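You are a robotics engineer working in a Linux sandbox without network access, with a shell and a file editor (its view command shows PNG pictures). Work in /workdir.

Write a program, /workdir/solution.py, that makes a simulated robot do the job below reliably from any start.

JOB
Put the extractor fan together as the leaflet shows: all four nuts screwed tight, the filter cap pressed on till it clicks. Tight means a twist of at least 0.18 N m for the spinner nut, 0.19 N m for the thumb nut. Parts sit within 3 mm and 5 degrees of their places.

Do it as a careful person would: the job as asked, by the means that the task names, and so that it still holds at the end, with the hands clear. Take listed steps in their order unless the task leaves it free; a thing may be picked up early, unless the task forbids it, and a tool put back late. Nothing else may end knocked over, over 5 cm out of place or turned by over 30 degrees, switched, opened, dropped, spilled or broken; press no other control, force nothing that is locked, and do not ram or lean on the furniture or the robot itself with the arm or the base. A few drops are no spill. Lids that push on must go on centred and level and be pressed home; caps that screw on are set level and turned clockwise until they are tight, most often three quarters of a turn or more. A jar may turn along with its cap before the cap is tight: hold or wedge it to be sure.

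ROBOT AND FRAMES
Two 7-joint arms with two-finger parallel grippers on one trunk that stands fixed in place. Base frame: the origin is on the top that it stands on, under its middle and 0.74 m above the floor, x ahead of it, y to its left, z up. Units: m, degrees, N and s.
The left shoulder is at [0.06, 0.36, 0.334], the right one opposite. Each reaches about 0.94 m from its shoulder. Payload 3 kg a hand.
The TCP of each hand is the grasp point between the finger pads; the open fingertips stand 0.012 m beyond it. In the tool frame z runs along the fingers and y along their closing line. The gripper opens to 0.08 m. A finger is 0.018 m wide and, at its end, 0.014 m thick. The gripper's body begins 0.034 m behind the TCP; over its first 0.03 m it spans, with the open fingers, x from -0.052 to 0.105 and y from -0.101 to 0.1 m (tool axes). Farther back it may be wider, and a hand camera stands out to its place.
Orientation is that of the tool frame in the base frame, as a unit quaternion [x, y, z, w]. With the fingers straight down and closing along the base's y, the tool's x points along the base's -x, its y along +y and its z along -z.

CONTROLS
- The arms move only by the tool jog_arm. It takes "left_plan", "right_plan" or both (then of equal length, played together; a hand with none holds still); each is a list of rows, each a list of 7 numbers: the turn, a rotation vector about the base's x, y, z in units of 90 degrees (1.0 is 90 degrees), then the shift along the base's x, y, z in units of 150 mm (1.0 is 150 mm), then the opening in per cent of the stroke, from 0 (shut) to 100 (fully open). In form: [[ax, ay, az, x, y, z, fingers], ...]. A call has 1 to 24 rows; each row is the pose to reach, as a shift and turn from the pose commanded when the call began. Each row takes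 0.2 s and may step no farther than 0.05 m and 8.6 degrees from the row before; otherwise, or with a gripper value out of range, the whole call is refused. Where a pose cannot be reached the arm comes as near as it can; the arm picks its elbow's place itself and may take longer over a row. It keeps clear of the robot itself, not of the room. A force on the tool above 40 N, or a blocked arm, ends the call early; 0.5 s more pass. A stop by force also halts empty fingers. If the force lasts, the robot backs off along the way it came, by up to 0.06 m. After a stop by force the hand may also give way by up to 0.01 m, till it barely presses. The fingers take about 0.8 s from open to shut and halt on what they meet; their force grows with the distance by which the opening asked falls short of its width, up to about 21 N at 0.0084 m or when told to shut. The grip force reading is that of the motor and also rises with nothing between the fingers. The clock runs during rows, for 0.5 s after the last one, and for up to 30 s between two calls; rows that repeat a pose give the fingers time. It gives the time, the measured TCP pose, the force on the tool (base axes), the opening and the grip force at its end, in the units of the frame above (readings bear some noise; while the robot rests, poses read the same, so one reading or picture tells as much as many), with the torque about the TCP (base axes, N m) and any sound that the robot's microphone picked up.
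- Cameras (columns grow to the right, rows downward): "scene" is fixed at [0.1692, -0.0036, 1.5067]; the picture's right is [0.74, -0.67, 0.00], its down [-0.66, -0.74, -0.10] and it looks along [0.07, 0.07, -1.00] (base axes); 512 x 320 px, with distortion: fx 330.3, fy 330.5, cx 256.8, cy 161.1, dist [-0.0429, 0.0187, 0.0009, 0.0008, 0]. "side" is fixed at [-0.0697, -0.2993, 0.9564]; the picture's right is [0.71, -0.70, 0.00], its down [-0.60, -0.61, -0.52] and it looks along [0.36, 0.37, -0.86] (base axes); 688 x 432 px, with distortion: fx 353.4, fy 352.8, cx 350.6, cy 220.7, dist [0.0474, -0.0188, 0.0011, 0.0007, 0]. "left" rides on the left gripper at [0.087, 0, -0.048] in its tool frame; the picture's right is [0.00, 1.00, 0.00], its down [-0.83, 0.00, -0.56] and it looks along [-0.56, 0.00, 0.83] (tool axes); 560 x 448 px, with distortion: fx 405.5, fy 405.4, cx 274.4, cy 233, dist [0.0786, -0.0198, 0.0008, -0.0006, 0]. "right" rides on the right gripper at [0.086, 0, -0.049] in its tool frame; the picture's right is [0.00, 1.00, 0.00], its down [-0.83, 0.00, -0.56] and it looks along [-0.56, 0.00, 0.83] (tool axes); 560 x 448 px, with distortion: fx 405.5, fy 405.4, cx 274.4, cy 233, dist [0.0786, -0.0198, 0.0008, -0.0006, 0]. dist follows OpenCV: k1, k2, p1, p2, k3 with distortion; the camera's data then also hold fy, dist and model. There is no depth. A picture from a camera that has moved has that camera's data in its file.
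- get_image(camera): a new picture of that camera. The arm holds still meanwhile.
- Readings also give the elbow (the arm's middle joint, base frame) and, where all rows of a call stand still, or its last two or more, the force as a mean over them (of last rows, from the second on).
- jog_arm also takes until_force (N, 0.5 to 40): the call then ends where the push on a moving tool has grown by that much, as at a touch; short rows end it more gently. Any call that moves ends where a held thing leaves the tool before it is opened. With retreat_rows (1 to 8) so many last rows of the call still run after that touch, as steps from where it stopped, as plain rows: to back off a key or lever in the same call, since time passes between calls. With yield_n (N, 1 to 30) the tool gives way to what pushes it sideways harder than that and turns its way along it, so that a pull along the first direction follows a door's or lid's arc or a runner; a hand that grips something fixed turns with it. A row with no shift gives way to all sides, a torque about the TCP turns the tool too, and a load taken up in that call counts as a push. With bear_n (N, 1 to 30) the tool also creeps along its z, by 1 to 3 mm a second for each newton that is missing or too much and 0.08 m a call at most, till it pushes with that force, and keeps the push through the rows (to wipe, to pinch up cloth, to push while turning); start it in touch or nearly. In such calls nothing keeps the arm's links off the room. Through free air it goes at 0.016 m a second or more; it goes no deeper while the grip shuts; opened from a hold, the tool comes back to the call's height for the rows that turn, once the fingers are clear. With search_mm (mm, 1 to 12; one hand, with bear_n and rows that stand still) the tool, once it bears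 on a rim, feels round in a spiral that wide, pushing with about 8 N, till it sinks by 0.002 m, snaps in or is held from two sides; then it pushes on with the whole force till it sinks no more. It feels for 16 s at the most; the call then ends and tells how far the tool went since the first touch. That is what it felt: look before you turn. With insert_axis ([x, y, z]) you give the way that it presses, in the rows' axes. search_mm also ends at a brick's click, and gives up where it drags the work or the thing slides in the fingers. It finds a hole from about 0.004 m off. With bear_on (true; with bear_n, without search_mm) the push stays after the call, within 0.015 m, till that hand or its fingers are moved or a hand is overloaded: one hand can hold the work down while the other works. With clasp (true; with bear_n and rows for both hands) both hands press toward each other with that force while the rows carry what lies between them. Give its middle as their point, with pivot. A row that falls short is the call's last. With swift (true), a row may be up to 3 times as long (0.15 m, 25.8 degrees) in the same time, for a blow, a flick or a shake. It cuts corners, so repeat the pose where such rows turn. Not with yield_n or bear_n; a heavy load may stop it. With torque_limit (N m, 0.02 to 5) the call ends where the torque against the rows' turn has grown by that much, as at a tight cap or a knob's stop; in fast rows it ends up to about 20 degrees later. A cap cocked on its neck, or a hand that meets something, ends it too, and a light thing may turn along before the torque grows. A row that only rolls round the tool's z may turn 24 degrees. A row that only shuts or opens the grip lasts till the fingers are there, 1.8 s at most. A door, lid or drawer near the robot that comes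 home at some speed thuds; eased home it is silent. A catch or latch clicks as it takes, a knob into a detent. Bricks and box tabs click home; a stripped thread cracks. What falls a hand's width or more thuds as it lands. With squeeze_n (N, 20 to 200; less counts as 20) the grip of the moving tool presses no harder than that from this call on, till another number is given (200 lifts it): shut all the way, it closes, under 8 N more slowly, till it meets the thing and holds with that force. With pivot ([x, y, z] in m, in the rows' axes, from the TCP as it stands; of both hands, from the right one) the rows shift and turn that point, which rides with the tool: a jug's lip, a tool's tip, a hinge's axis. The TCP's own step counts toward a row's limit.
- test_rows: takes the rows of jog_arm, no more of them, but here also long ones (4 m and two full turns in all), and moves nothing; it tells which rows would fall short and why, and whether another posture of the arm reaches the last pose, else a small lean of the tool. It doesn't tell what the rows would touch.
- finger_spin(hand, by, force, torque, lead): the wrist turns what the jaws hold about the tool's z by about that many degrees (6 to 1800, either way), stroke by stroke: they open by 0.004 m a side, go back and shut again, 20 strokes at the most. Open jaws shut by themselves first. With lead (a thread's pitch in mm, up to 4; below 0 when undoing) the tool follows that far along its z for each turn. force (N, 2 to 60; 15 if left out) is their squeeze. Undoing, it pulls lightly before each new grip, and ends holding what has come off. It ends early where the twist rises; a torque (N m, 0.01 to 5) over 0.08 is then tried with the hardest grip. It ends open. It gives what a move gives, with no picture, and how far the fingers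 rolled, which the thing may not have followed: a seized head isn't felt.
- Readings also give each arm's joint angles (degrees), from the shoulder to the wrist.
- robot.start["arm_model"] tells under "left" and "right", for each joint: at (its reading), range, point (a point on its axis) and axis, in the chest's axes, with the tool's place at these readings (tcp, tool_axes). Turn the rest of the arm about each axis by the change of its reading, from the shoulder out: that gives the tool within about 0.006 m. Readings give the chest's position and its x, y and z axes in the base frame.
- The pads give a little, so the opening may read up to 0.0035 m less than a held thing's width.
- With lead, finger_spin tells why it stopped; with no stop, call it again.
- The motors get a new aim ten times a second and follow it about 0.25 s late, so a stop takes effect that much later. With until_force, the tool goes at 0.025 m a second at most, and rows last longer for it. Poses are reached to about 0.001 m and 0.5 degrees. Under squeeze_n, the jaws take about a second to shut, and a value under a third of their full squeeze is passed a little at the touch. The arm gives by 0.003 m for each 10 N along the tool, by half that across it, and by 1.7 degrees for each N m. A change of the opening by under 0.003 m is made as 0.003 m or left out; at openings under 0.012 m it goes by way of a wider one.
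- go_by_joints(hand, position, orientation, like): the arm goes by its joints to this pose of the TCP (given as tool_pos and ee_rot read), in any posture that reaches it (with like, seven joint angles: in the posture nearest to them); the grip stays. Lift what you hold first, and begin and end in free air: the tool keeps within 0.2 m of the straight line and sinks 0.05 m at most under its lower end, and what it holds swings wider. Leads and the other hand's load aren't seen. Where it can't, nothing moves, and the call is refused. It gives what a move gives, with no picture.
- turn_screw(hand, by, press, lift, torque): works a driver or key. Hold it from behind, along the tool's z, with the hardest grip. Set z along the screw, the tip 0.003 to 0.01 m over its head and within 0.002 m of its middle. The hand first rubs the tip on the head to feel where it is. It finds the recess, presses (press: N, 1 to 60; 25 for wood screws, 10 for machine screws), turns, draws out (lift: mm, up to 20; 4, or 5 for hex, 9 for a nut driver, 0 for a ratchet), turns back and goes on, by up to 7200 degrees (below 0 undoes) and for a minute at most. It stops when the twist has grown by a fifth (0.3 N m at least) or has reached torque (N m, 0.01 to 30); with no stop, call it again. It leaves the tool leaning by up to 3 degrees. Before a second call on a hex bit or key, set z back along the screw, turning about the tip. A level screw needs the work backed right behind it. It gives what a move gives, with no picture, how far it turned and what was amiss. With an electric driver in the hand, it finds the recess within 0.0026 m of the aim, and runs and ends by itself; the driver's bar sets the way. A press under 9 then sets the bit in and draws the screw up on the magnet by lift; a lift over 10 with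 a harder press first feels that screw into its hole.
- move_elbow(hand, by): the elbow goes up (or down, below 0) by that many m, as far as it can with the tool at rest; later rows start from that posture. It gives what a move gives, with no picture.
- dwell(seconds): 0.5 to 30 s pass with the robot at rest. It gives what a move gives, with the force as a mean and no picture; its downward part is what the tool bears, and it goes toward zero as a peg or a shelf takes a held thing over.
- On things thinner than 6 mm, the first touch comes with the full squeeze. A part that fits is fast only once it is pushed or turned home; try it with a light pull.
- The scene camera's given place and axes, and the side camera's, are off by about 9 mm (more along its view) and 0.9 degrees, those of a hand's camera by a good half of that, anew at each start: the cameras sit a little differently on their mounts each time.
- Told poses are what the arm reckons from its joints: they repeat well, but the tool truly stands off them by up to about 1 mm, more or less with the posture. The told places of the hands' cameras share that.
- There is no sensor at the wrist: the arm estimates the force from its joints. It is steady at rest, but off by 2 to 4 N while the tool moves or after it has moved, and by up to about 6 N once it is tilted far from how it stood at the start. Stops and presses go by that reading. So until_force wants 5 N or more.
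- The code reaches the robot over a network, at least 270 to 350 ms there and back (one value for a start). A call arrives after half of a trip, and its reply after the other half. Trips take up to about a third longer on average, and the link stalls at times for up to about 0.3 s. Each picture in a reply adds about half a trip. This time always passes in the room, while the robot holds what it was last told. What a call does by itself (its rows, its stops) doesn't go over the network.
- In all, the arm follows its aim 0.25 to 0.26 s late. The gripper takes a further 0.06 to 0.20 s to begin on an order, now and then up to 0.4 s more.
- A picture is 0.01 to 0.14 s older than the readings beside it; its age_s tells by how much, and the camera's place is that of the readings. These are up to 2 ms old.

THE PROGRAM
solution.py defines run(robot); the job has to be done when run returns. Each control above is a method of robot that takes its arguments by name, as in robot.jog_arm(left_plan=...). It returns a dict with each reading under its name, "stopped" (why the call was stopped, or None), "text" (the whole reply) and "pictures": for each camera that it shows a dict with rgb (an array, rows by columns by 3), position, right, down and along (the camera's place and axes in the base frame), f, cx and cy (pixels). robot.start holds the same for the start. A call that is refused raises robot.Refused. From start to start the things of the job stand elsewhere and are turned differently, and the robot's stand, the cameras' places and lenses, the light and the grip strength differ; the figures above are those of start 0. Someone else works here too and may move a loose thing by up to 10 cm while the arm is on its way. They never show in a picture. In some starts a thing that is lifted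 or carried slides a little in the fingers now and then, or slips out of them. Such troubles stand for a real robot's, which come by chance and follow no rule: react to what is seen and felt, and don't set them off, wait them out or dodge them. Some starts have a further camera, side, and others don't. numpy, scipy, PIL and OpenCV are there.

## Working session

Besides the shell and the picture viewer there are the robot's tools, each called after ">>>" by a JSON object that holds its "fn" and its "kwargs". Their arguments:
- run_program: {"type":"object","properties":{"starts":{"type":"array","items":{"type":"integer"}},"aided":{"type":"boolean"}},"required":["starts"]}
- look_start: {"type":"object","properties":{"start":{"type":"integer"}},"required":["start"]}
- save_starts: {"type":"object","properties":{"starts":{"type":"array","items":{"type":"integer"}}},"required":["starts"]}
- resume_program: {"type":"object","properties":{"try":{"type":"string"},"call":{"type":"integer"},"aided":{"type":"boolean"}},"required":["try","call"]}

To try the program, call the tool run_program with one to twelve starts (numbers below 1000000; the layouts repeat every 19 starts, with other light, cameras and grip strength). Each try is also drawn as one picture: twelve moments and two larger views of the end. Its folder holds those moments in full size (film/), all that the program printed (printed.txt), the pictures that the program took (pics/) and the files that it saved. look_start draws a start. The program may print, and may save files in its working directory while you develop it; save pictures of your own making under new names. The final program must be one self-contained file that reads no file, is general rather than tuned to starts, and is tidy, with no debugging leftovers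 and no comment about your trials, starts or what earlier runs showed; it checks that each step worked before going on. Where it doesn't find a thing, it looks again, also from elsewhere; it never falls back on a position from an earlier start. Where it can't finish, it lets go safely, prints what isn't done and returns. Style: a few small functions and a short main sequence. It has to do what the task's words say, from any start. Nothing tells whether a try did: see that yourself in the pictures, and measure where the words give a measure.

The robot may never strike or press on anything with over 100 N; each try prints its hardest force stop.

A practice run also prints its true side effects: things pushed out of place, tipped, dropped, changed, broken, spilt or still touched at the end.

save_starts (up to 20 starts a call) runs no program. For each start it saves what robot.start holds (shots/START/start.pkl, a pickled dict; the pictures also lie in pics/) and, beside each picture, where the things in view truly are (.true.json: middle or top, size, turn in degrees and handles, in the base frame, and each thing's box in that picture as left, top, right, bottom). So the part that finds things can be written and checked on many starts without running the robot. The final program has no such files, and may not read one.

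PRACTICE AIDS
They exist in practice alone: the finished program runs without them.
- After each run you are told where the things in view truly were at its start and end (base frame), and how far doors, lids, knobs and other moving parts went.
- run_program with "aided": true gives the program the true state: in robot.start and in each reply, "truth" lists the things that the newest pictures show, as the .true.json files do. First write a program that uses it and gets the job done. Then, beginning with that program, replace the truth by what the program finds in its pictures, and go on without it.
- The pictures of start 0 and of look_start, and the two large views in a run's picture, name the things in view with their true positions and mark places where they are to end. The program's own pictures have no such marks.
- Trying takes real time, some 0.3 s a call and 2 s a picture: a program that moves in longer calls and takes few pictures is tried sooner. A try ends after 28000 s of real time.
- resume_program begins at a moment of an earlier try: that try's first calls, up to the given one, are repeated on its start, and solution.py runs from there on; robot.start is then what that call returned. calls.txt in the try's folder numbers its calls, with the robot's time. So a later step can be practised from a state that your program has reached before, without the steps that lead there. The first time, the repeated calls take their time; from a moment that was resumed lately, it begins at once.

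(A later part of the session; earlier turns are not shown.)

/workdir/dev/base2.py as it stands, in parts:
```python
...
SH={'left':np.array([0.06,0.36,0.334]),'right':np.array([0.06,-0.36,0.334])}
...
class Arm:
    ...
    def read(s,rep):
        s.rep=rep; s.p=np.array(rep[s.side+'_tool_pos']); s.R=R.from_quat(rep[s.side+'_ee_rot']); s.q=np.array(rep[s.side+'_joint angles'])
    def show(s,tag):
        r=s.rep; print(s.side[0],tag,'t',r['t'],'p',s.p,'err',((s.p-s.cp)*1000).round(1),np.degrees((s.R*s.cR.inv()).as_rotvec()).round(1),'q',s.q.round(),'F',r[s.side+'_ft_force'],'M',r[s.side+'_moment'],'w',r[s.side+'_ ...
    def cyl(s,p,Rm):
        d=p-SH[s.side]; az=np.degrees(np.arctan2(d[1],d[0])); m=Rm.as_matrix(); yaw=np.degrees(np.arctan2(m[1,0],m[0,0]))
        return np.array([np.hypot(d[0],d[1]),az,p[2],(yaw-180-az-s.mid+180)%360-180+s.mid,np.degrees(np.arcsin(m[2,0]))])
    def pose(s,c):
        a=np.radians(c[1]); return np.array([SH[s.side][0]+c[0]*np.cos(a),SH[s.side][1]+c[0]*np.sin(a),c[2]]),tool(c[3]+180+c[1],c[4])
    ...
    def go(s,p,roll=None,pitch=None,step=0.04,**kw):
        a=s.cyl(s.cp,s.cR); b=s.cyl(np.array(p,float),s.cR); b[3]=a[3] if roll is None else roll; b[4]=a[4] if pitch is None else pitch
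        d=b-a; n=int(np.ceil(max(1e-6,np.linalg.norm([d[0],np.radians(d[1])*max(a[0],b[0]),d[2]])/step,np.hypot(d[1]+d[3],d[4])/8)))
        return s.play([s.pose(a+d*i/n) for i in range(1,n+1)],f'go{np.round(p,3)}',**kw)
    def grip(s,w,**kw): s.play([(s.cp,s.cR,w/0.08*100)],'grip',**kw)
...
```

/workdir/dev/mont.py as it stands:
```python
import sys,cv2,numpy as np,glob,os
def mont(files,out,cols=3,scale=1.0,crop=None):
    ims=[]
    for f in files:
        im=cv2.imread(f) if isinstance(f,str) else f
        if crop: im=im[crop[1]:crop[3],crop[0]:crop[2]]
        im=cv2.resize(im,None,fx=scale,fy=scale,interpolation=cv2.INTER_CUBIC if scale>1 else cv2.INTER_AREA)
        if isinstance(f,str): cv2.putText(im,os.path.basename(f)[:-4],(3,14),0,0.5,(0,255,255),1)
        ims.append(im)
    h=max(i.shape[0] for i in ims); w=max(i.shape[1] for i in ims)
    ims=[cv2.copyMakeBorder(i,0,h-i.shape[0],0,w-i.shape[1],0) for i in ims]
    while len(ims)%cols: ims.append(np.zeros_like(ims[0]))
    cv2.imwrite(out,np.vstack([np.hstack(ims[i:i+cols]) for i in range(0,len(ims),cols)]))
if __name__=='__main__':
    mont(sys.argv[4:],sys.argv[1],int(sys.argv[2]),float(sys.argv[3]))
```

```bash
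cd /workdir; d=$(ls -d runs/* | tail -1); cat $d/printed.txt | sed -e 's/err \[[^]]*\] \[[^]]*\]//; s/(\[0.433[^)]*), //; s/, (\[0.437[^)]*)//; s/q \[[^]]*\]//' | grep -v "^. go.* $\|^. grip" | cut -c1-230
```

```text
l go[ 0.304 -0.017  0.09 ] t 546.1 p [ 0.3031 -0.0167  0.1052]   F [-0.5, 0.8, -12.9] M [-0.03, 0.04, -0.04] w 0.049 20.8 ['heard: snap', 'stopped in row 1 (left hand): the force on the tool changed by as much as was asked; the c'
truth filter cap [([0.303, -0.017, 0.098], 20.0, 0)] [([0.303, -0.017, 0.042], -102.0)]
l still{'bear_n': 10} t 548.2 p [ 0.3037 -0.0175  0.1034]   F [-2.5, 7.1, 9.5] M [-0.1, 0.09, 0.02] w 0.049 19.9 
 ['stopped', 'text', 't', 'chest position', 'chest axes', 'stops so far', 'truth', 'pictures']
truth filter cap [([0.304, -0.017, 0.097], 21.0, 0)] [([0.303, -0.017, 0.042], -102.0)]
l still{'bear_n': 16} t 550.4 p [ 0.3037 -0.0175  0.1034]   F [-3.5, 8.5, 14.7] M [-0.08, 0.06, 0.03] w 0.049 21.1 
 ['stopped', 'text', 't', 'chest position', 'chest axes', 'stops so far', 'truth', 'pictures']
truth filter cap [([0.304, -0.017, 0.097], 21.0, 0)] [([0.303, -0.017, 0.042], -102.0)]
l still{'bear_n': 22} t 552.5 p [ 0.3041 -0.0182  0.1018]   F [-4.0, 9.6, 20.8] M [-0.05, 0.03, -0.04] w 0.049 21.0 
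 ['stopped', 'text', 't', 'chest position', 'chest axes', 'stops so far', 'truth', 'pictures']
truth filter cap [([0.303, -0.017, 0.097], 22.0, 0)] [([0.303, -0.017, 0.042], -102.0)]
l still{'bear_n': 28} t 554.6 p [ 0.3041 -0.0183  0.1015]   F [-3.8, 11.1, 28.2] M [-0.05, 0.03, -0.04] w 0.0486 20.7 
 ['stopped', 'text', 't', 'chest position', 'chest axes', 'stops so far', 'truth', 'pictures']
truth filter cap [([0.303, -0.017, 0.097], 22.0, 0)] [([0.303, -0.017, 0.042], -102.0)]
truth filter cap [([0.303, -0.017, 0.097], 22.0, 0)] [([0.303, -0.017, 0.042], -102.0)]
truth thumb nut [([0.39, -0.035, 0.079], -127.0, 0)] [([0.303, -0.017, 0.042], -102.0)]
r roll130 t 576.4 p [ 0.3925 -0.0348  0.087 ]   F [6.1, 0.1, 1.5] M [-0.08, -0.15, 0.02] w 0.0 15.1 
truth thumb nut [([0.374, -0.015, 0.079], -121.0, 0)] [([0.287, -0.005, 0.042], -96.0)]
r spin{'by': 200, 'lead': 1, 'torque': 0.12} t 579.2 p [ 0.3929 -0.0347  0.0868]   F [0.9, 0.4, 0.5] M [-0.12, -0.06, 0.11] w 0.0 15.9 ['fingers rolled: 0.0', 'strokes: 0', 'stopped: the jaws are shut, and hold nothing']
truth thumb nut [([0.374, -0.015, 0.079], -121.0, 0)] [([0.287, -0.005, 0.042], -96.0)]
r roll130 t 584.8 p [ 0.391  -0.0345  0.0859]   F [4.5, -1.0, -0.7] M [-0.08, 0.08, 0.06] w 0.0 15.7 
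truth thumb nut [([0.372, -0.017, 0.079], -122.0, 0)] [([0.285, -0.006, 0.042], -97.0)]
r spin{'by': 200, 'lead': 1, 'torque': 0.2} t 587.6 p [ 0.3912 -0.0346  0.0859]   F [1.4, -1.0, 0.4] M [-0.04, 0.09, 0.03] w 0.0 15.4 ['fingers rolled: 0.0', 'strokes: 0', 'stopped: the jaws are shut, and hold nothing']
truth thumb nut [([0.372, -0.017, 0.079], -122.0, 0)] [([0.285, -0.006, 0.042], -97.0)]
r roll130 t 593.2 p [ 0.3912 -0.0347  0.0862]   F [3.7, 0.6, -1.3] M [-0.24, -0.18, 0.03] w 0.0 15.7 
truth thumb nut [([0.372, -0.017, 0.079], -122.0, 0)] [([0.285, -0.007, 0.042], -97.0)]
r spin{'by': 200, 'lead': 1, 'torque': 0.26} t 596.0 p [ 0.3916 -0.0349  0.0854]   F [-0.2, 0.5, 0.2] M [-0.24, -0.15, 0.06] w 0.0 16.0 ['fingers rolled: 0.0', 'strokes: 0', 'stopped: the jaws are shut, and hold nothing']
truth thumb nut [([0.372, -0.017, 0.079], -122.0, 0)] [([0.285, -0.007, 0.042], -97.0)]
r roll130 t 601.6 p [ 0.3905 -0.0348  0.0866]   F [3.0, -1.0, -1.3] M [-0.15, -0.09, 0.03] w 0.0 15.4 
truth thumb nut [([0.371, -0.019, 0.079], -123.0, 0)] [([0.284, -0.007, 0.042], -97.0)]
r spin{'by': 200, 'lead': 1, 'torque': 0.34} t 604.5 p [ 0.3906 -0.0349  0.0866]   F [1.4, 0.1, -0.2] M [-0.09, -0.06, 0.08] w 0.0 15.3 ['fingers rolled: 0.0', 'strokes: 0', 'stopped: the jaws are shut, and hold nothing']
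truth thumb nut [([0.371, -0.019, 0.079], -123.0, 0)] [([0.284, -0.007, 0.042], -97.0)]
r roll130 t 610.2 p [ 0.3909 -0.0345  0.0855]   F [3.2, 1.0, -2.7] M [-0.09, -0.01, 0.05] w 0.0 16.1 
truth thumb nut [([0.371, -0.019, 0.079], -123.0, 0)] [([0.283, -0.007, 0.042], -98.0)]
r spin{'by': 200, 'lead': 1, 'torque': 0.5} t 613.1 p [ 0.3911 -0.0343  0.0847]   F [1.2, 0.2, 0.2] M [-0.07, 0.01, 0.07] w 0.0 15.6 ['fingers rolled: 0.0', 'strokes: 0', 'stopped: the jaws are shut, and hold nothing']
truth thumb nut [([0.371, -0.019, 0.079], -123.0, 0)] [([0.283, -0.007, 0.042], -98.0)]
r roll110 t 619.5 p [ 0.3891 -0.0349  0.0862]   F [-0.5, 0.6, 0.2] M [-0.07, -0.04, 0.12] w 0.0 16.0 
r roll110 t 627.0 p [ 0.3886 -0.0346  0.0859]   F [0.0, 0.7, -0.4] M [-0.04, 0.03, 0.05] w 0.0 16.4 
r roll110 t 634.9 p [ 0.3889 -0.0348  0.0857]   F [-0.5, 1.0, 0.2] M [-0.37, -0.05, 0.17] w 0.0 16.4 
r roll110 t 642.5 p [ 0.3891 -0.0348  0.0866]   F [-0.1, 0.6, 0.7] M [-0.09, 0.08, -0.15] w 0.0 16.4 
r roll110 t 650.4 p [ 0.3891 -0.0346  0.0858]   F [0.4, -0.2, -0.9] M [-0.08, 0.11, 0.21] w 0.0 16.4 
r roll110 t 658.3 p [ 0.3891 -0.0349  0.0863]   F [-0.1, 0.6, 0.2] M [-0.08, -0.08, 0.02] w 0.0 16.5 
r roll110 t 665.9 p [ 0.3888 -0.035   0.0861]   F [-1.2, 2.1, -0.5] M [-0.14, -0.16, -0.02] w 0.0 16.4 
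r roll110 t 673.5 p [ 0.3888 -0.0348  0.0867]   F [0.6, -0.6, 0.2] M [0.16, 0.04, 0.04] w 0.0 16.2 
truth thumb nut [([0.366, -0.032, 0.079], -128.0, 0)] [([0.28, -0.013, 0.042], -102.0)]
r roll-40 t 686.3 p [ 0.419  -0.1003  0.2005]   F [-0.7, 0.9, -0.3] M [-0.09, -0.24, 0.05] w 0.04 0.1 
r roll0 t 687.7 p [ 0.4188 -0.1001  0.2005]   F [-0.1, 0.8, -0.2] M [-0.18, -0.1, 0.07] w 0.04 0.0 
r roll-40 t 690.5 p [ 0.4189 -0.1003  0.1998]   F [0.4, 0.8, -0.3] M [-0.26, 0.1, 0.2] w 0.04 0.0 
r roll0 t 691.7 p [ 0.4188 -0.1002  0.1999]   F [-0.8, 0.3, -0.9] M [-0.17, -0.11, 0.11] w 0.04 0.0 
r roll-40 t 694.6 p [ 0.4189 -0.1002  0.2005]   F [-0.7, 1.2, 0.4] M [-0.17, -0.1, -0.01] w 0.04 0.0 
r roll0 t 695.8 p [ 0.4187 -0.0999  0.2005]   F [-0.7, 1.2, -1.2] M [-0.05, 0.03, 0.02] w 0.04 0.1 
r roll-40 t 699.0 p [ 0.419  -0.1003  0.1997]   F [-0.5, 0.7, -0.5] M [-0.27, -0.01, 0.12] w 0.04 0.1 
r roll0 t 700.2 p [ 0.4189 -0.1001  0.2003]   F [0.0, 1.3, -0.8] M [-0.24, -0.01, 0.18] w 0.04 0.0 
r go[ 0.42 -0.2   0.  ] t 708.5 p [ 0.4183 -0.2006  0.015 ]   F [0.3, 1.1, -1.0] M [-0.05, 0.02, 0.12] w 0.0003 0.0 ['stopped in row 3 (right hand): the force on the tool passed its limit at 40 N (the reading']
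r go[ 0.42 -0.2   0.  ] t 719.9 p [ 0.4205 -0.1996  0.0151]   F [-0.1, -0.7, -0.1] M [-0.14, -0.05, -0.03] w 0.0 0.1 ['stopped in row 3 (right hand): the force on the tool passed its limit at 40 N (the reading']
r go[ 0.42 -0.2   0.  ] t 730.5 p [ 0.4207 -0.1996  0.0207]   F [-1.0, -0.3, -0.7] M [0.03, -0.15, 0.05] w 0.0 0.0 ['the right wrist leant on something, up to 37 N', 'hardest press of base, trunk or arm so far: 35 N', 'stopped in 
r go[ 0.42 -0.2   0.11] t 732.0 p [ 0.4196 -0.1995  0.1093]   F [0.9, -1.2, -0.6] M [0.23, 0.0, -0.35] w 0.0 0.2 ['the right wrist leant on something, up to 10 N', 'hardest press of base, trunk or arm so far: 35 N']
r go[ 0.42 -0.2   0.11] t 734.2 p [ 0.4194 -0.2002  0.1094]   F [-0.9, 1.7, 0.0] M [-0.34, -0.05, 0.03] w 0.0 0.1 ['hardest press of base, trunk or arm so far: 35 N']
r go[ 0.42 -0.2   0.11] t 736.8 p [ 0.4196 -0.1997  0.1094]   F [-1.0, -0.2, -0.2] M [0.27, -0.21, -0.08] w 0.0 0.0 ['hardest press of base, trunk or arm so far: 35 N']
r go[ 0.42 -0.2   0.  ] t 740.4 p [ 0.4181 -0.2048  0.0797]   F [-0.2, -0.4, -1.3] M [0.03, -0.36, -0.32] w 0.0 0.1 ['the right wrist leant on something, up to 43 N', 'hardest press of base, trunk or arm so far: 41 N', 'stopped in
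r go[ 0.42 -0.2   0.11] t 741.4 p [ 0.4193 -0.2002  0.11  ]   F [-0.5, -1.4, -1.6] M [0.14, -0.32, -0.24] w 0.0 0.0 ['hardest press of base, trunk or arm so far: 41 N']
r go[ 0.42 -0.2   0.11] t 744.1 p [ 0.4197 -0.1999  0.1106]   F [0.0, 0.7, -1.4] M [-0.02, -0.01, 0.11] w 0.0 0.0 ['hardest press of base, trunk or arm so far: 41 N']
r go[ 0.42 -0.2   0.11] t 747.3 p [ 0.4198 -0.1999  0.1104]   F [-0.3, 1.9, 0.2] M [-0.32, -0.18, 0.03] w 0.0 0.1 ['hardest press of base, trunk or arm so far: 41 N']
r go[ 0.42 -0.2   0.  ] t 752.3 p [ 0.4201 -0.2     0.0147]   F [-0.6, 0.3, 0.8] M [-0.15, 0.01, 0.1] w 0.0 0.0 ['hardest press of base, trunk or arm so far: 41 N', 'stopped in row 3 (right hand): the force on the tool changed by 
r go[ 0.42 -0.2   0.11] t 753.9 p [ 0.4195 -0.2001  0.1103]   F [-1.0, 2.4, -0.6] M [-0.43, -0.15, -0.02] w 0.0 0.0 ['hardest press of base, trunk or arm so far: 41 N']
r go[ 0.42 -0.2   0.11] t 755.6 p [ 0.4193 -0.2001  0.1095]   F [-0.3, 1.3, -0.7] M [-0.23, -0.04, 0.1] w 0.0 0.0 ['hardest press of base, trunk or arm so far: 41 N']
r go[ 0.42 -0.2   0.11] t 758.6 p [ 0.4196 -0.1994  0.1098]   F [-0.5, 0.4, -1.6] M [0.1, -0.14, -0.06] w 0.0 0.1 ['hardest press of base, trunk or arm so far: 41 N']
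r go[ 0.42 -0.2   0.  ] t 763.5 p [ 0.4199 -0.1997  0.0151]   F [-0.8, 1.9, 0.2] M [-0.24, -0.16, -0.1] w 0.0 0.0 ['hardest press of base, trunk or arm so far: 41 N', 'stopped in row 3 (right hand): the force on the tool passed it
r go[ 0.42 -0.2   0.11] t 764.9 p [ 0.4201 -0.2004  0.1104]   F [-0.1, 1.5, -0.3] M [-0.19, 0.06, -0.25] w 0.0 0.1 ['hardest press of base, trunk or arm so far: 41 N']
r go[ 0.42 -0.2   0.11] t 766.7 p [ 0.4203 -0.2001  0.1101]   F [-0.3, 1.5, -0.4] M [-0.17, -0.1, 0.0] w 0.0 0.1 ['hardest press of base, trunk or arm so far: 41 N']
```

```bash
cd /workdir; cat > dev/e11.py <<'E'
def run(robot):
    L=Arm(robot,'left'); A=Arm(robot,'right')
    H=np.array([0.3032,-0.017]); a0=-101+90
    S=H+0.088*np.array([np.cos(np.radians(a0)),np.sin(np.radians(a0))])
    def tr():
        r=robot.get_image(camera='right')['truth']; n=[t for t in r if t['name']=='thumb nut' and t['centre'][2]>0.05][0]; h=[t for t in r if t['name']=='fan housing'][0]
        print('  TRUTH',n['centre'],n['yaw'],h['centre'],h['yaw'],'rel',n['yaw']-h['yaw'])
    def spin(**kw):
        r=robot.finger_spin(hand='right',**kw); A.read(r); A.cp,A.cR=A.p,A.R; A.open=r['right_opening']/0.0008; A.show(f'spin{kw}'); tr()
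    L.grip(0.06); L.go([*H,0.18]); L.go([0.38,0.5,0.22],0,0); L.go([0.40,0.52,0.45])
    for p,roll,pitch in (([0.24,0.36,0.02],0,0),([0.24,0.36,0.02],0,35),([0.1,0.08,0.02],0,0),([0.1,-0.2,0.02],-90,0),([0.2,-0.45,0.02],0,0)):
        a=L.cyl(L.cp,L.cR); b=L.cyl(np.array(p),L.cR); b[3:]=roll,pitch; m=b.copy(); m[2]=0.2
        P=[L.pose(a+(m-a)*i/4) for i in range(1,5)]+[L.pose(b)]
        r=robot.test_rows(left_plan=[[*map(float,(x[1]*L.cR.inv()).as_rotvec()/(np.pi/2)),*map(float,(x[0]-L.cp)/0.15),50] for x in P]); print('TEST',p,roll,pitch,{k:v for k,v in r.items() if k!='truth'})
    p=(0.391,-0.239); A.grip(0.04)
    A.go([*p,0.2],70); A.go([*p,0.016]); A.grip(0); A.go([*p,0.14]); A.go([*S,0.13],190); A.go([*S,0.105]); tr()
    A.go([*S,0.088],until_force=5); tr()
    for i in range(7):
        A.roll(-95,dz=-0.0008)
        A.roll(190,pre=0.036,post=0)
    A.roll(100); tr()
    for tq in (0.12,0.2,0.26,0.34,0.5):
        spin(by=300,lead=1,torque=tq); A.go([*S,0.0865],60); A.grip(0); A.roll(130); tr()
    for tq in (0.2,0.25,0.3):
        A.roll(0,step=4,torque_limit=tq); tr(); A.roll(A.cyl(A.cp,A.cR)[3]+60); A.roll(130,pre=0.036,post=0); tr()
    A.grip(0.04); A.go([*S,0.2])
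E
cat dev/base2.py dev/e11.py > solution.py
```

```text
(no output)
```

>>> {"fn": "resume_program", "kwargs": {"try": "008_start0", "call": 120, "aided": true}}

```text
start 0: the program ran to its end; ended at 616 s after 84 calls; force stops 0; side effects: none; picture: runs/015_start0/film.png
truly, at the start (base frame, m): fan housing middle [0.276, 0.308, 0.042], turned -93.0 degrees; impeller middle [0.172, 0.104, 0.013], turned -100.0 degrees; rubber sleeve middle [0.422, 0.13, 0.01], turned -8.0 degrees; rubber sleeve middle [0.463, 0.149, 0.01], turned -143.0 degrees; rubber sleeve middle [0.422, 0.716, 0.01], turned -76.0 degrees; fan grille middle [0.184, 0.523, 0.015], turned 4.0 degrees; grease filter middle [0.131, -0.15, 0.009], turned 94.0 degrees; spinner nut middle [0.467, 0.342, 0.01], turned -79.0 degrees; thumb nut middle [0.433, 0.25, 0.008], turned -68.0 degrees; thumb nut middle [0.391, -0.239, 0.008], turned 111.0 degrees; thumb nut middle [0.437, 0.0, 0.008], turned -39.0 degrees; filter cap middle [0.362, 0.525, 0.009], turned 105.0 degrees; leaflet middle [0.62, 0.237, 0.133], turned -88.0 degrees; leaflet middle [0.624, -0.445, 0.133], turned -90.0 degrees
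truly, at the end (base frame, m): fan housing middle [0.305, -0.034, 0.042], turned -121.0 degrees; impeller middle [0.304, -0.036, 0.049], turned -125.0 degrees; rubber sleeve middle [0.38, -0.08, 0.056], turned -28.0 degrees; rubber sleeve middle [0.308, 0.054, 0.056], turned -157.0 degrees; rubber sleeve middle [0.228, -0.076, 0.056], turned 140.0 degrees; fan grille middle [0.313, -0.039, 0.081], turned -121.0 degrees; grease filter middle [0.131, -0.15, 0.009], turned 94.0 degrees; thumb nut middle [0.433, 0.25, 0.008], turned -68.0 degrees; thumb nut middle [0.38, -0.08, 0.079], turned -75.0 degrees; thumb nut middle [0.437, 0.0, 0.008], turned -39.0 degrees; filter cap middle [0.362, 0.525, 0.009], turned 105.0 degrees; pot brush middle [0.335, -0.355, 0.041], turned -180.0 degrees; pump spring middle [0.25, -0.32, 0.013], turned -180.0 degrees; leaflet middle [0.625, 0.234, 0.133], turned -89.0 degrees; brush cup middle [0.23, -0.39, 0.024], turned -180.0 degrees
0864] err [-0.1  0.2  0.2] [ 0.1 -0.1  0.5] q [  18.   16.   24.  144.  -16.   23. -124.] F [-0.7, 0.6, -2.0] M [-0.08, 0.05, 0.05] w 0.0 16.2 
r roll130 t 584.2 p [ 0.3906 -0.0336  0.0866] err [0.5 0.1 0.4] [-0.1 -0.1 -0.1] q [  19.   16.   23.  144.  -16.   23. -119.] F [0.0, -0.3, -1.3] M [-0.05, 0.07, 0.05] w 0.0 16.4 
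  TRUTH [0.368, -0.063, 0.079] -66.0 [0.287, -0.03, 0.042] -112.0 rel 46.0
r roll0 t 591.5 p [ 0.3905 -0.0337  0.086 ] err [ 0.4  0.  -0.2] [-0.  0. -0.] q [ 36.  14.   8. 144.  -5.  21. -32.] F [-0.8, -0.3, -0.5] M [-0.13, -0.13, 0.07] w 0.0 16.1 
r roll0 t 594.2 p [ 0.3905 -0.0336  0.086 ] err [ 0.4  0.1 -0.2] [ 0.   0.1 -0.1] q [ 45.  14.  -0. 144.   0.  21.  -0.] F [0.2, 0.9, -0.2] M [-0.04, -0.1, 0.05] w 0.0 16.8 
  TRUTH [0.368, -0.063, 0.079] -66.0 [0.287, -0.03, 0.042] -112.0 rel 46.0
r roll60 t 596.1 p [ 0.3905 -0.0335  0.086 ] err [ 0.4  0.2 -0.2] [-0.1 -0.1  0.5] q [ 33.  15.  11. 144.  -7.  22. -55.] F [0.1, -0.8, -1.2] M [0.05, 0.03, 0.11] w 0.0 16.0 
r roll130 t 598.9 p [ 0.3903 -0.0335  0.0867] err [0.2 0.2 0.5] [ 0.1 -0.   0.1] q [  18.   16.   24.  144.  -16.   23. -119.] F [-0.2, -0.5, 0.6] M [-0.01, 0.09, 0.17] w 0.0 16.5 
  TRUTH [0.38, -0.077, 0.079] -74.0 [0.304, -0.033, 0.042] -120.0 rel 46.0
r roll0 t 605.0 p [ 0.3904 -0.0337  0.0863] err [0.3 0.  0.1] [ 0.1 -0.1  0.2] q [ 38.  14.   6. 144.  -4.  21. -33.] F [-0.4, -0.9, -0.4] M [-0.07, -0.21, 0.18] w 0.0 16.6 
r roll0 t 607.6 p [ 0.3901 -0.0334  0.0859] err [ 0.   0.3 -0.3] [ 0.1 -0.1 -0. ] q [ 44.  14.   0. 144.  -0.  21.   0.] F [-0.5, 0.9, -1.7] M [-0.11, -0.13, -0.04] w 0.0 17.0 
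  TRUTH [0.38, -0.077, 0.079] -74.0 [0.304, -0.033, 0.042] -120.0 rel 46.0
r roll60 t 609.6 p [ 0.3901 -0.0338  0.0859] err [ 0.  -0.1 -0.3] [-0.2 -0.1  0.6] q [ 32.  15.  12. 144.  -8.  22. -55.] F [-2.1, 0.5, 0.2] M [-0.05, -0.25, 0.09] w 0.0 16.6 
r roll130 t 612.3 p [ 0.3901 -0.0338  0.0862] err [ 0.  -0.1  0. ] [ 0.1 -0.1 -0.2] q [  20.   16.   22.  144.  -15.   22. -119.] F [-0.5, 0.8, -0.1] M [-0.06, -0.07, 0.0] w 0.0 16.1 
  TRUTH [0.381, -0.078, 0.079] -74.0 [0.305, -0.033, 0.042] -121.0 rel 47.0
r grip t 614.3 p [ 0.3899 -0.0327  0.0866] err [-0.2  1.   0.4] [ 0.2 -0.2 -0.2] q [  20.   16.   22.  144.  -15.   22. -119.] F [-0.3, 3.5, 0.0] M [-0.07, -0.08, 0.01] w 0.0394 0.1 
r go[ 0.39  -0.034  0.2  ] t 615.7 p [ 0.3887 -0.0345  0.2005] err [-0.9 -0.7  0.5] [ 0.2 -0.2 -0.3] q [  16.   -3.   29.  144.    3.   39. -132.] F [0.9, 0.8, -0.2] M [-0.18, 0.23, -0.05] w 0.04 0.1
```

```bash
cd /workdir; d=$(ls -d runs/* | tail -1); cat $d/printed.txt | sed -e 's/err \[[^]]*\] \[[^]]*\]//; s/q \[[^]]*\]//' | grep -v "^. go.* $\|^. grip\|roll190\|roll-95\|roll130" | cut -c1-600
```

```text
TEST [0.24, 0.36, 0.02] 0 0 {'stopped': None, 'text': "left hand would fall short: row 4, 5 (row 4: the arm would meet the robot's body; short by 0.077 m and 6.0 degrees; no clear posture reaches the last pose from here; it does with the tool turned by [-21.0, 21.0, 0.0] degrees about the base axes)", 'left hand would fall short': "row 4, 5 (row 4: the arm would meet the robot's body; short by 0.077 m and 6.0 degrees; no clear posture reaches the last pose from here; it does with the tool turned by [-21.0, 21.0, 0.0] degrees about the base axes)", 'pictures': {}}
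TEST [0.24, 0.36, 0.02] 0 35 {'stopped': None, 'text': 'every row is in reach', 'every row is in reach': '', 'pictures': {}}
TEST [0.1, 0.08, 0.02] 0 0 {'stopped': None, 'text': "left hand would fall short: row 5 (row 5: the arm would meet the robot's body; short by 0.027 m and 0.0 degrees; another posture of the arm reaches the last pose)", 'left hand would fall short': "row 5 (row 5: the arm would meet the robot's body; short by 0.027 m and 0.0 degrees; another posture of the arm reaches the last pose)", 'pictures': {}}
TEST [0.1, -0.2, 0.02] -90 0 {'stopped': None, 'text': "left hand would fall short: row 4, 5 (row 4: the arm would meet the robot's body; short by 0.095 m and 109.0 degrees; no clear posture reaches the last pose from here)", 'left hand would fall short': "row 4, 5 (row 4: the arm would meet the robot's body; short by 0.095 m and 109.0 degrees; no clear posture reaches the last pose from here)", 'pictures': {}}
TEST [0.2, -0.45, 0.02] 0 0 {'stopped': None, 'text': 'left hand would fall short: row 4, 5 (row 4: the arm would meet the other arm; short by 0.316 m and 23.0 degrees; no clear posture reaches the last pose from here)', 'left hand would fall short': 'row 4, 5 (row 4: the arm would meet the other arm; short by 0.316 m and 23.0 degrees; no clear posture reaches the last pose from here)', 'pictures': {}}
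  TRUTH [0.39, -0.034, 0.097] -105.0 [0.303, -0.017, 0.042] -101.0 rel -4.0
r go[ 0.39  -0.034  0.088] t 374.5 p [ 0.3899 -0.0339  0.096 ]   F [-0.9, 0.2, -0.9] M [-0.16, -0.15, -0.02] w 0.025 21.1 ['stopped in row 1 (right hand): the force on the tool changed by as much as was asked; the ']
  TRUTH [0.39, -0.034, 0.089] -107.0 [0.303, -0.017, 0.042] -101.0 rel -6.0
r roll100 t 434.2 p [ 0.3901 -0.0345  0.0912]   F [1.7, -1.4, 1.0] M [0.03, -0.25, 0.1] w 0.0253 21.0 
  TRUTH [0.39, -0.034, 0.08] -35.0 [0.303, -0.017, 0.042] -101.0 rel 66.0
r spin{'by': 300, 'lead': 1, 'torque': 0.12} t 453.3 p [ 0.3897 -0.035   0.0908]   F [-0.8, 0.7, 0.5] M [-0.17, -0.1, 0.09] w 0.0394 0.2 ['fingers rolled: 300.0', 'strokes: 3']
  TRUTH [0.389, -0.035, 0.079] 25.0 [0.303, -0.017, 0.042] -102.0 rel 127.0
  TRUTH [0.389, -0.035, 0.079] 96.0 [0.303, -0.017, 0.042] -102.0 rel 198.0
r spin{'by': 300, 'lead': 1, 'torque': 0.2} t 488.6 p [ 0.3892 -0.0353  0.0856]   F [-0.5, -0.3, -0.2] M [0.08, -0.06, -0.03] w 0.039 0.0 ['fingers rolled: 214.0', 'strokes: 5', 'stopped: the twist at the wrist rose to the torque asked for']
  TRUTH [0.389, -0.035, 0.079] -52.0 [0.303, -0.017, 0.042] -102.0 rel 50.0
  TRUTH [0.39, -0.035, 0.079] 9.0 [0.304, -0.017, 0.042] -101.0 rel 110.0
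r spin{'by': 300, 'lead': 1, 'torque': 0.26} t 509.2 p [ 0.3902 -0.0352  0.0865]   F [1.4, 0.6, -0.9] M [-0.15, 0.1, 0.13] w 0.0387 0.1 ['fingers rolled: 42.0', 'strokes: 2', 'stopped: the twist at the wrist rose to the torque asked for']
  TRUTH [0.39, -0.035, 0.079] -51.0 [0.304, -0.017, 0.042] -102.0 rel 51.0
  TRUTH [0.39, -0.035, 0.079] 9.0 [0.304, -0.017, 0.042] -102.0 rel 111.0
r spin{'by': 300, 'lead': 1, 'torque': 0.34} t 535.0 p [ 0.39  -0.036  0.087]   F [-0.9, -0.1, -0.7] M [0.05, -0.1, 0.19] w 0.039 0.0 ['fingers rolled: 300.0', 'strokes: 3']
  TRUTH [0.39, -0.038, 0.079] -54.0 [0.304, -0.018, 0.042] -103.0 rel 49.0
  TRUTH [0.393, -0.035, 0.079] -51.0 [0.307, -0.019, 0.042] -101.0 rel 50.0
r spin{'by': 300, 'lead': 1, 'torque': 0.5} t 567.3 p [ 0.3971 -0.0377  0.0861]   F [0.6, 0.8, 0.5] M [-0.05, 0.17, 0.22] w 0.0 16.5 ['fingers rolled: 226.0', 'strokes: 2', 'stopped: the grip shut on nothing']
  TRUTH [0.375, -0.038, 0.079] -57.0 [0.29, -0.018, 0.042] -103.0 rel 46.0
  TRUTH [0.371, -0.055, 0.079] -63.0 [0.288, -0.026, 0.042] -109.0 rel 46.0
r roll0 t 579.6 p [ 0.3901 -0.0337  0.0862]   F [-0.2, -0.7, 0.6] M [0.03, 0.02, 0.12] w 0.0 16.1 ['stopped in row 15 (right hand): the torque grew by the amount asked; the commanded pose is']
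  TRUTH [0.371, -0.055, 0.079] -63.0 [0.288, -0.026, 0.042] -109.0 rel 46.0
r roll135 t 581.6 p [ 0.39   -0.0335  0.0864]   F [-0.7, 0.6, -2.0] M [-0.08, 0.05, 0.05] w 0.0 16.2 
  TRUTH [0.368, -0.063, 0.079] -66.0 [0.287, -0.03, 0.042] -112.0 rel 46.0
r roll0 t 591.5 p [ 0.3905 -0.0337  0.086 ]   F [-0.8, -0.3, -0.5] M [-0.13, -0.13, 0.07] w 0.0 16.1 
r roll0 t 594.2 p [ 0.3905 -0.0336  0.086 ]   F [0.2, 0.9, -0.2] M [-0.04, -0.1, 0.05] w 0.0 16.8 
  TRUTH [0.368, -0.063, 0.079] -66.0 [0.287, -0.03, 0.042] -112.0 rel 46.0
r roll60 t 596.1 p [ 0.3905 -0.0335  0.086 ]   F [0.1, -0.8, -1.2] M [0.05, 0.03, 0.11] w 0.0 16.0 
  TRUTH [0.38, -0.077, 0.079] -74.0 [0.304, -0.033, 0.042] -120.0 rel 46.0
r roll0 t 605.0 p [ 0.3904 -0.0337  0.0863]   F [-0.4, -0.9, -0.4] M [-0.07, -0.21, 0.18] w 0.0 16.6 
r roll0 t 607.6 p [ 0.3901 -0.0334  0.0859]   F [-0.5, 0.9, -1.7] M [-0.11, -0.13, -0.04] w 0.0 17.0 
  TRUTH [0.38, -0.077, 0.079] -74.0 [0.304, -0.033, 0.042] -120.0 rel 46.0
r roll60 t 609.6 p [ 0.3901 -0.0338  0.0859]   F [-2.1, 0.5, 0.2] M [-0.05, -0.25, 0.09] w 0.0 16.6 
  TRUTH [0.381, -0.078, 0.079] -74.0 [0.305, -0.033, 0.042] -121.0 rel 47.0
```

```bash
cd /workdir; python3 dev/mont.py tmp/m.png 6 0.55 $(for s in 2 3 8 11; do ls runs/012_start$s/pics/*.png | grep -v 000_; done)
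```

```text
(no output)
```

View /workdir/tmp/m.png

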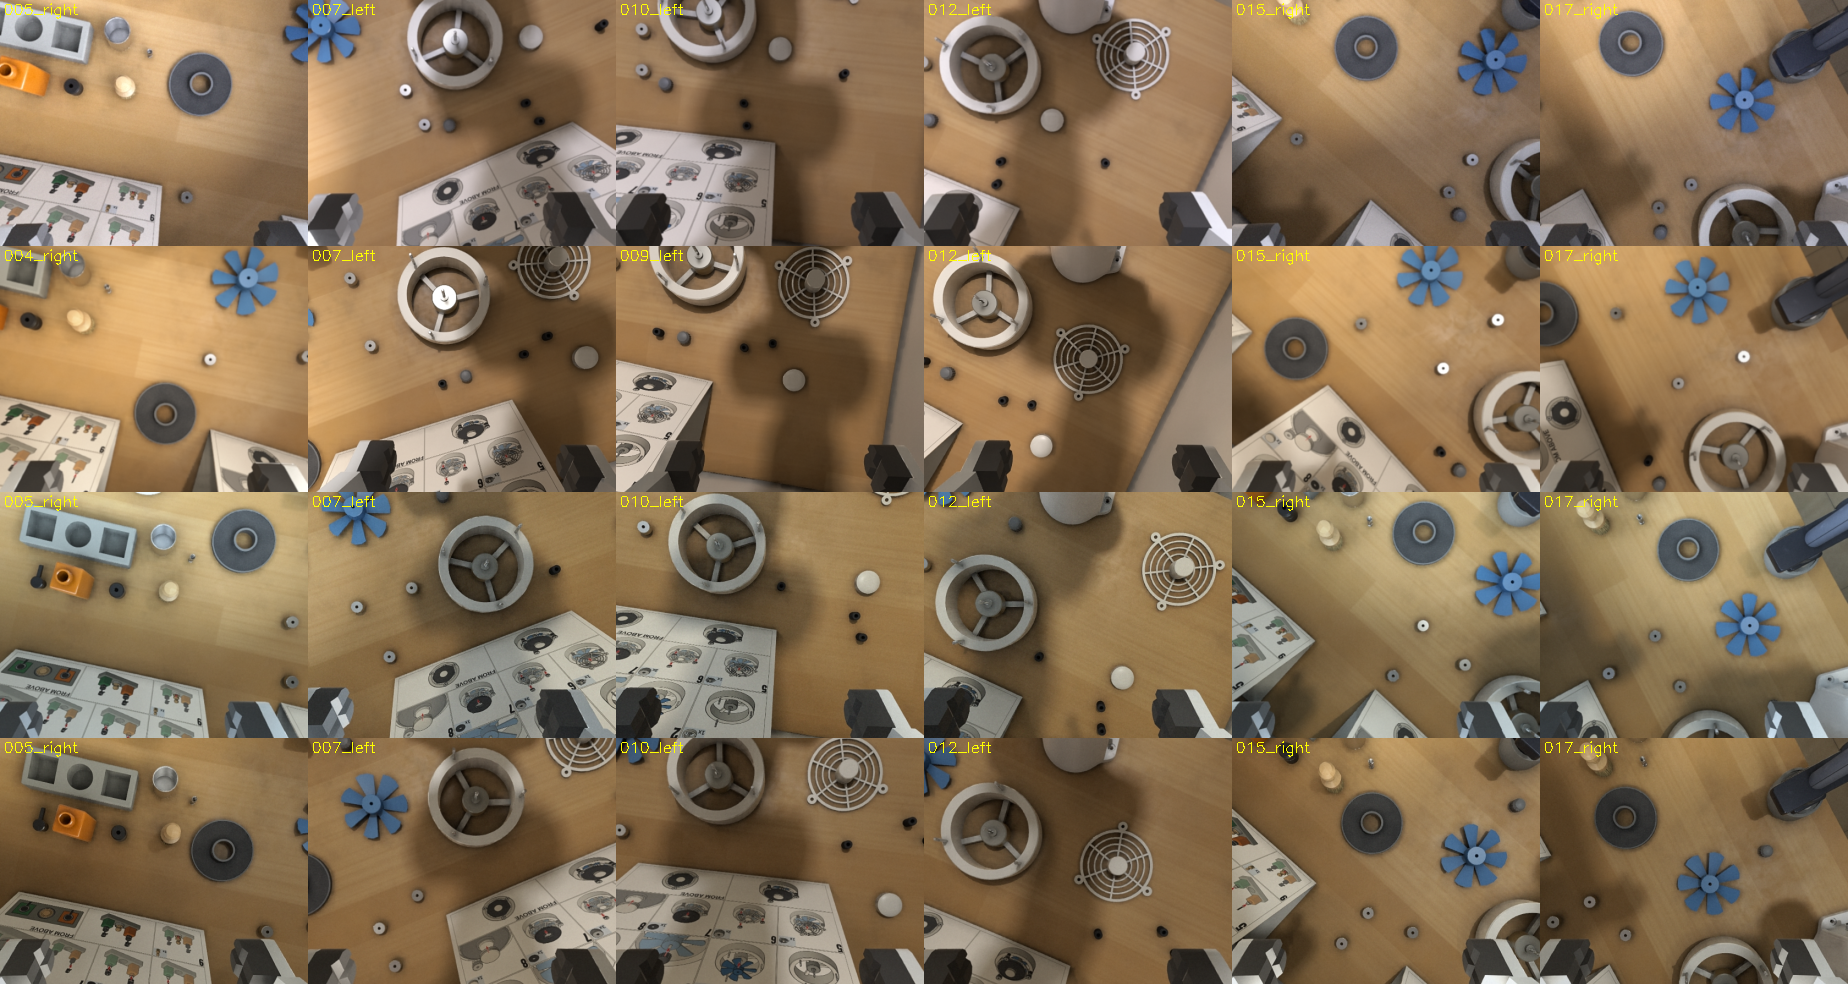

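```bash
cd /workdir; cat > dev/e12.py <<'E'
def run(robot):
    Arm.show=lambda s,t: print(s.side,t,s.rep['stopped']) if s.rep['stopped'] or np.linalg.norm(s.p-s.cp)>0.003 else None
    L=Arm(robot,'left'); A=Arm(robot,'right'); seen={}
    def at(a,r,az,z): return [0.06+r*np.cos(np.radians(az)),SH[a.side][1]+r*np.sin(np.radians(az)),z]
    def pic(a):
        for t in a.pic()['truth']: seen[t['name'],tuple(t['centre'])]=t
    A.go([*A.p[:2],0.42]); L.go([*L.p[:2],0.42])
    A.go(at(A,0.36,-5,0.48),0,34); pic(A)
    for r,az,z,p in ((0.48,15,0.42,25),(0.50,-22,0.42,25),(0.38,-35,0.45,34),(0.34,22,0.48,34)): L.go(at(L,r,az,z),0,p); pic(L)
    for r,az,z,p in ((0.48,15,0.42,25),(0.52,42,0.42,25),(0.42,55,0.45,34)): A.go(at(A,r,az,z),0,p); pic(A)
    P=np.array([t['centre'][:2] for t in seen.values() if t['name'] in ('impeller','thumb nut','spinner nut','rubber sleeve')])
    G=np.mgrid[0.26:0.431:0.01,-0.08:0.101:0.01].reshape(2,-1).T; d=np.linalg.norm(G[:,None]-P,axis=2)
    g=G[np.exp(-((d-0.06)/0.04)**2).sum(1).argmax()]
    for a,park in ((A,(0.36,-5,0.48)),(L,(0.34,22,0.48))):
        a.go([*g,0.25],a.mid-135,0); a.go([*g,0.135])
        for k in range(6): a.roll(a.mid-135+54*k+1e-3); pic(a)
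        a.go([*g,0.25],0); a.go(at(a,*park),0,34)
    pic(L); pic(A)
    import json; json.dump(list(seen.values()),open('seen.json','w'))
E
cat dev/base2.py dev/e12.py > solution.py
```

```text
(no output)
```

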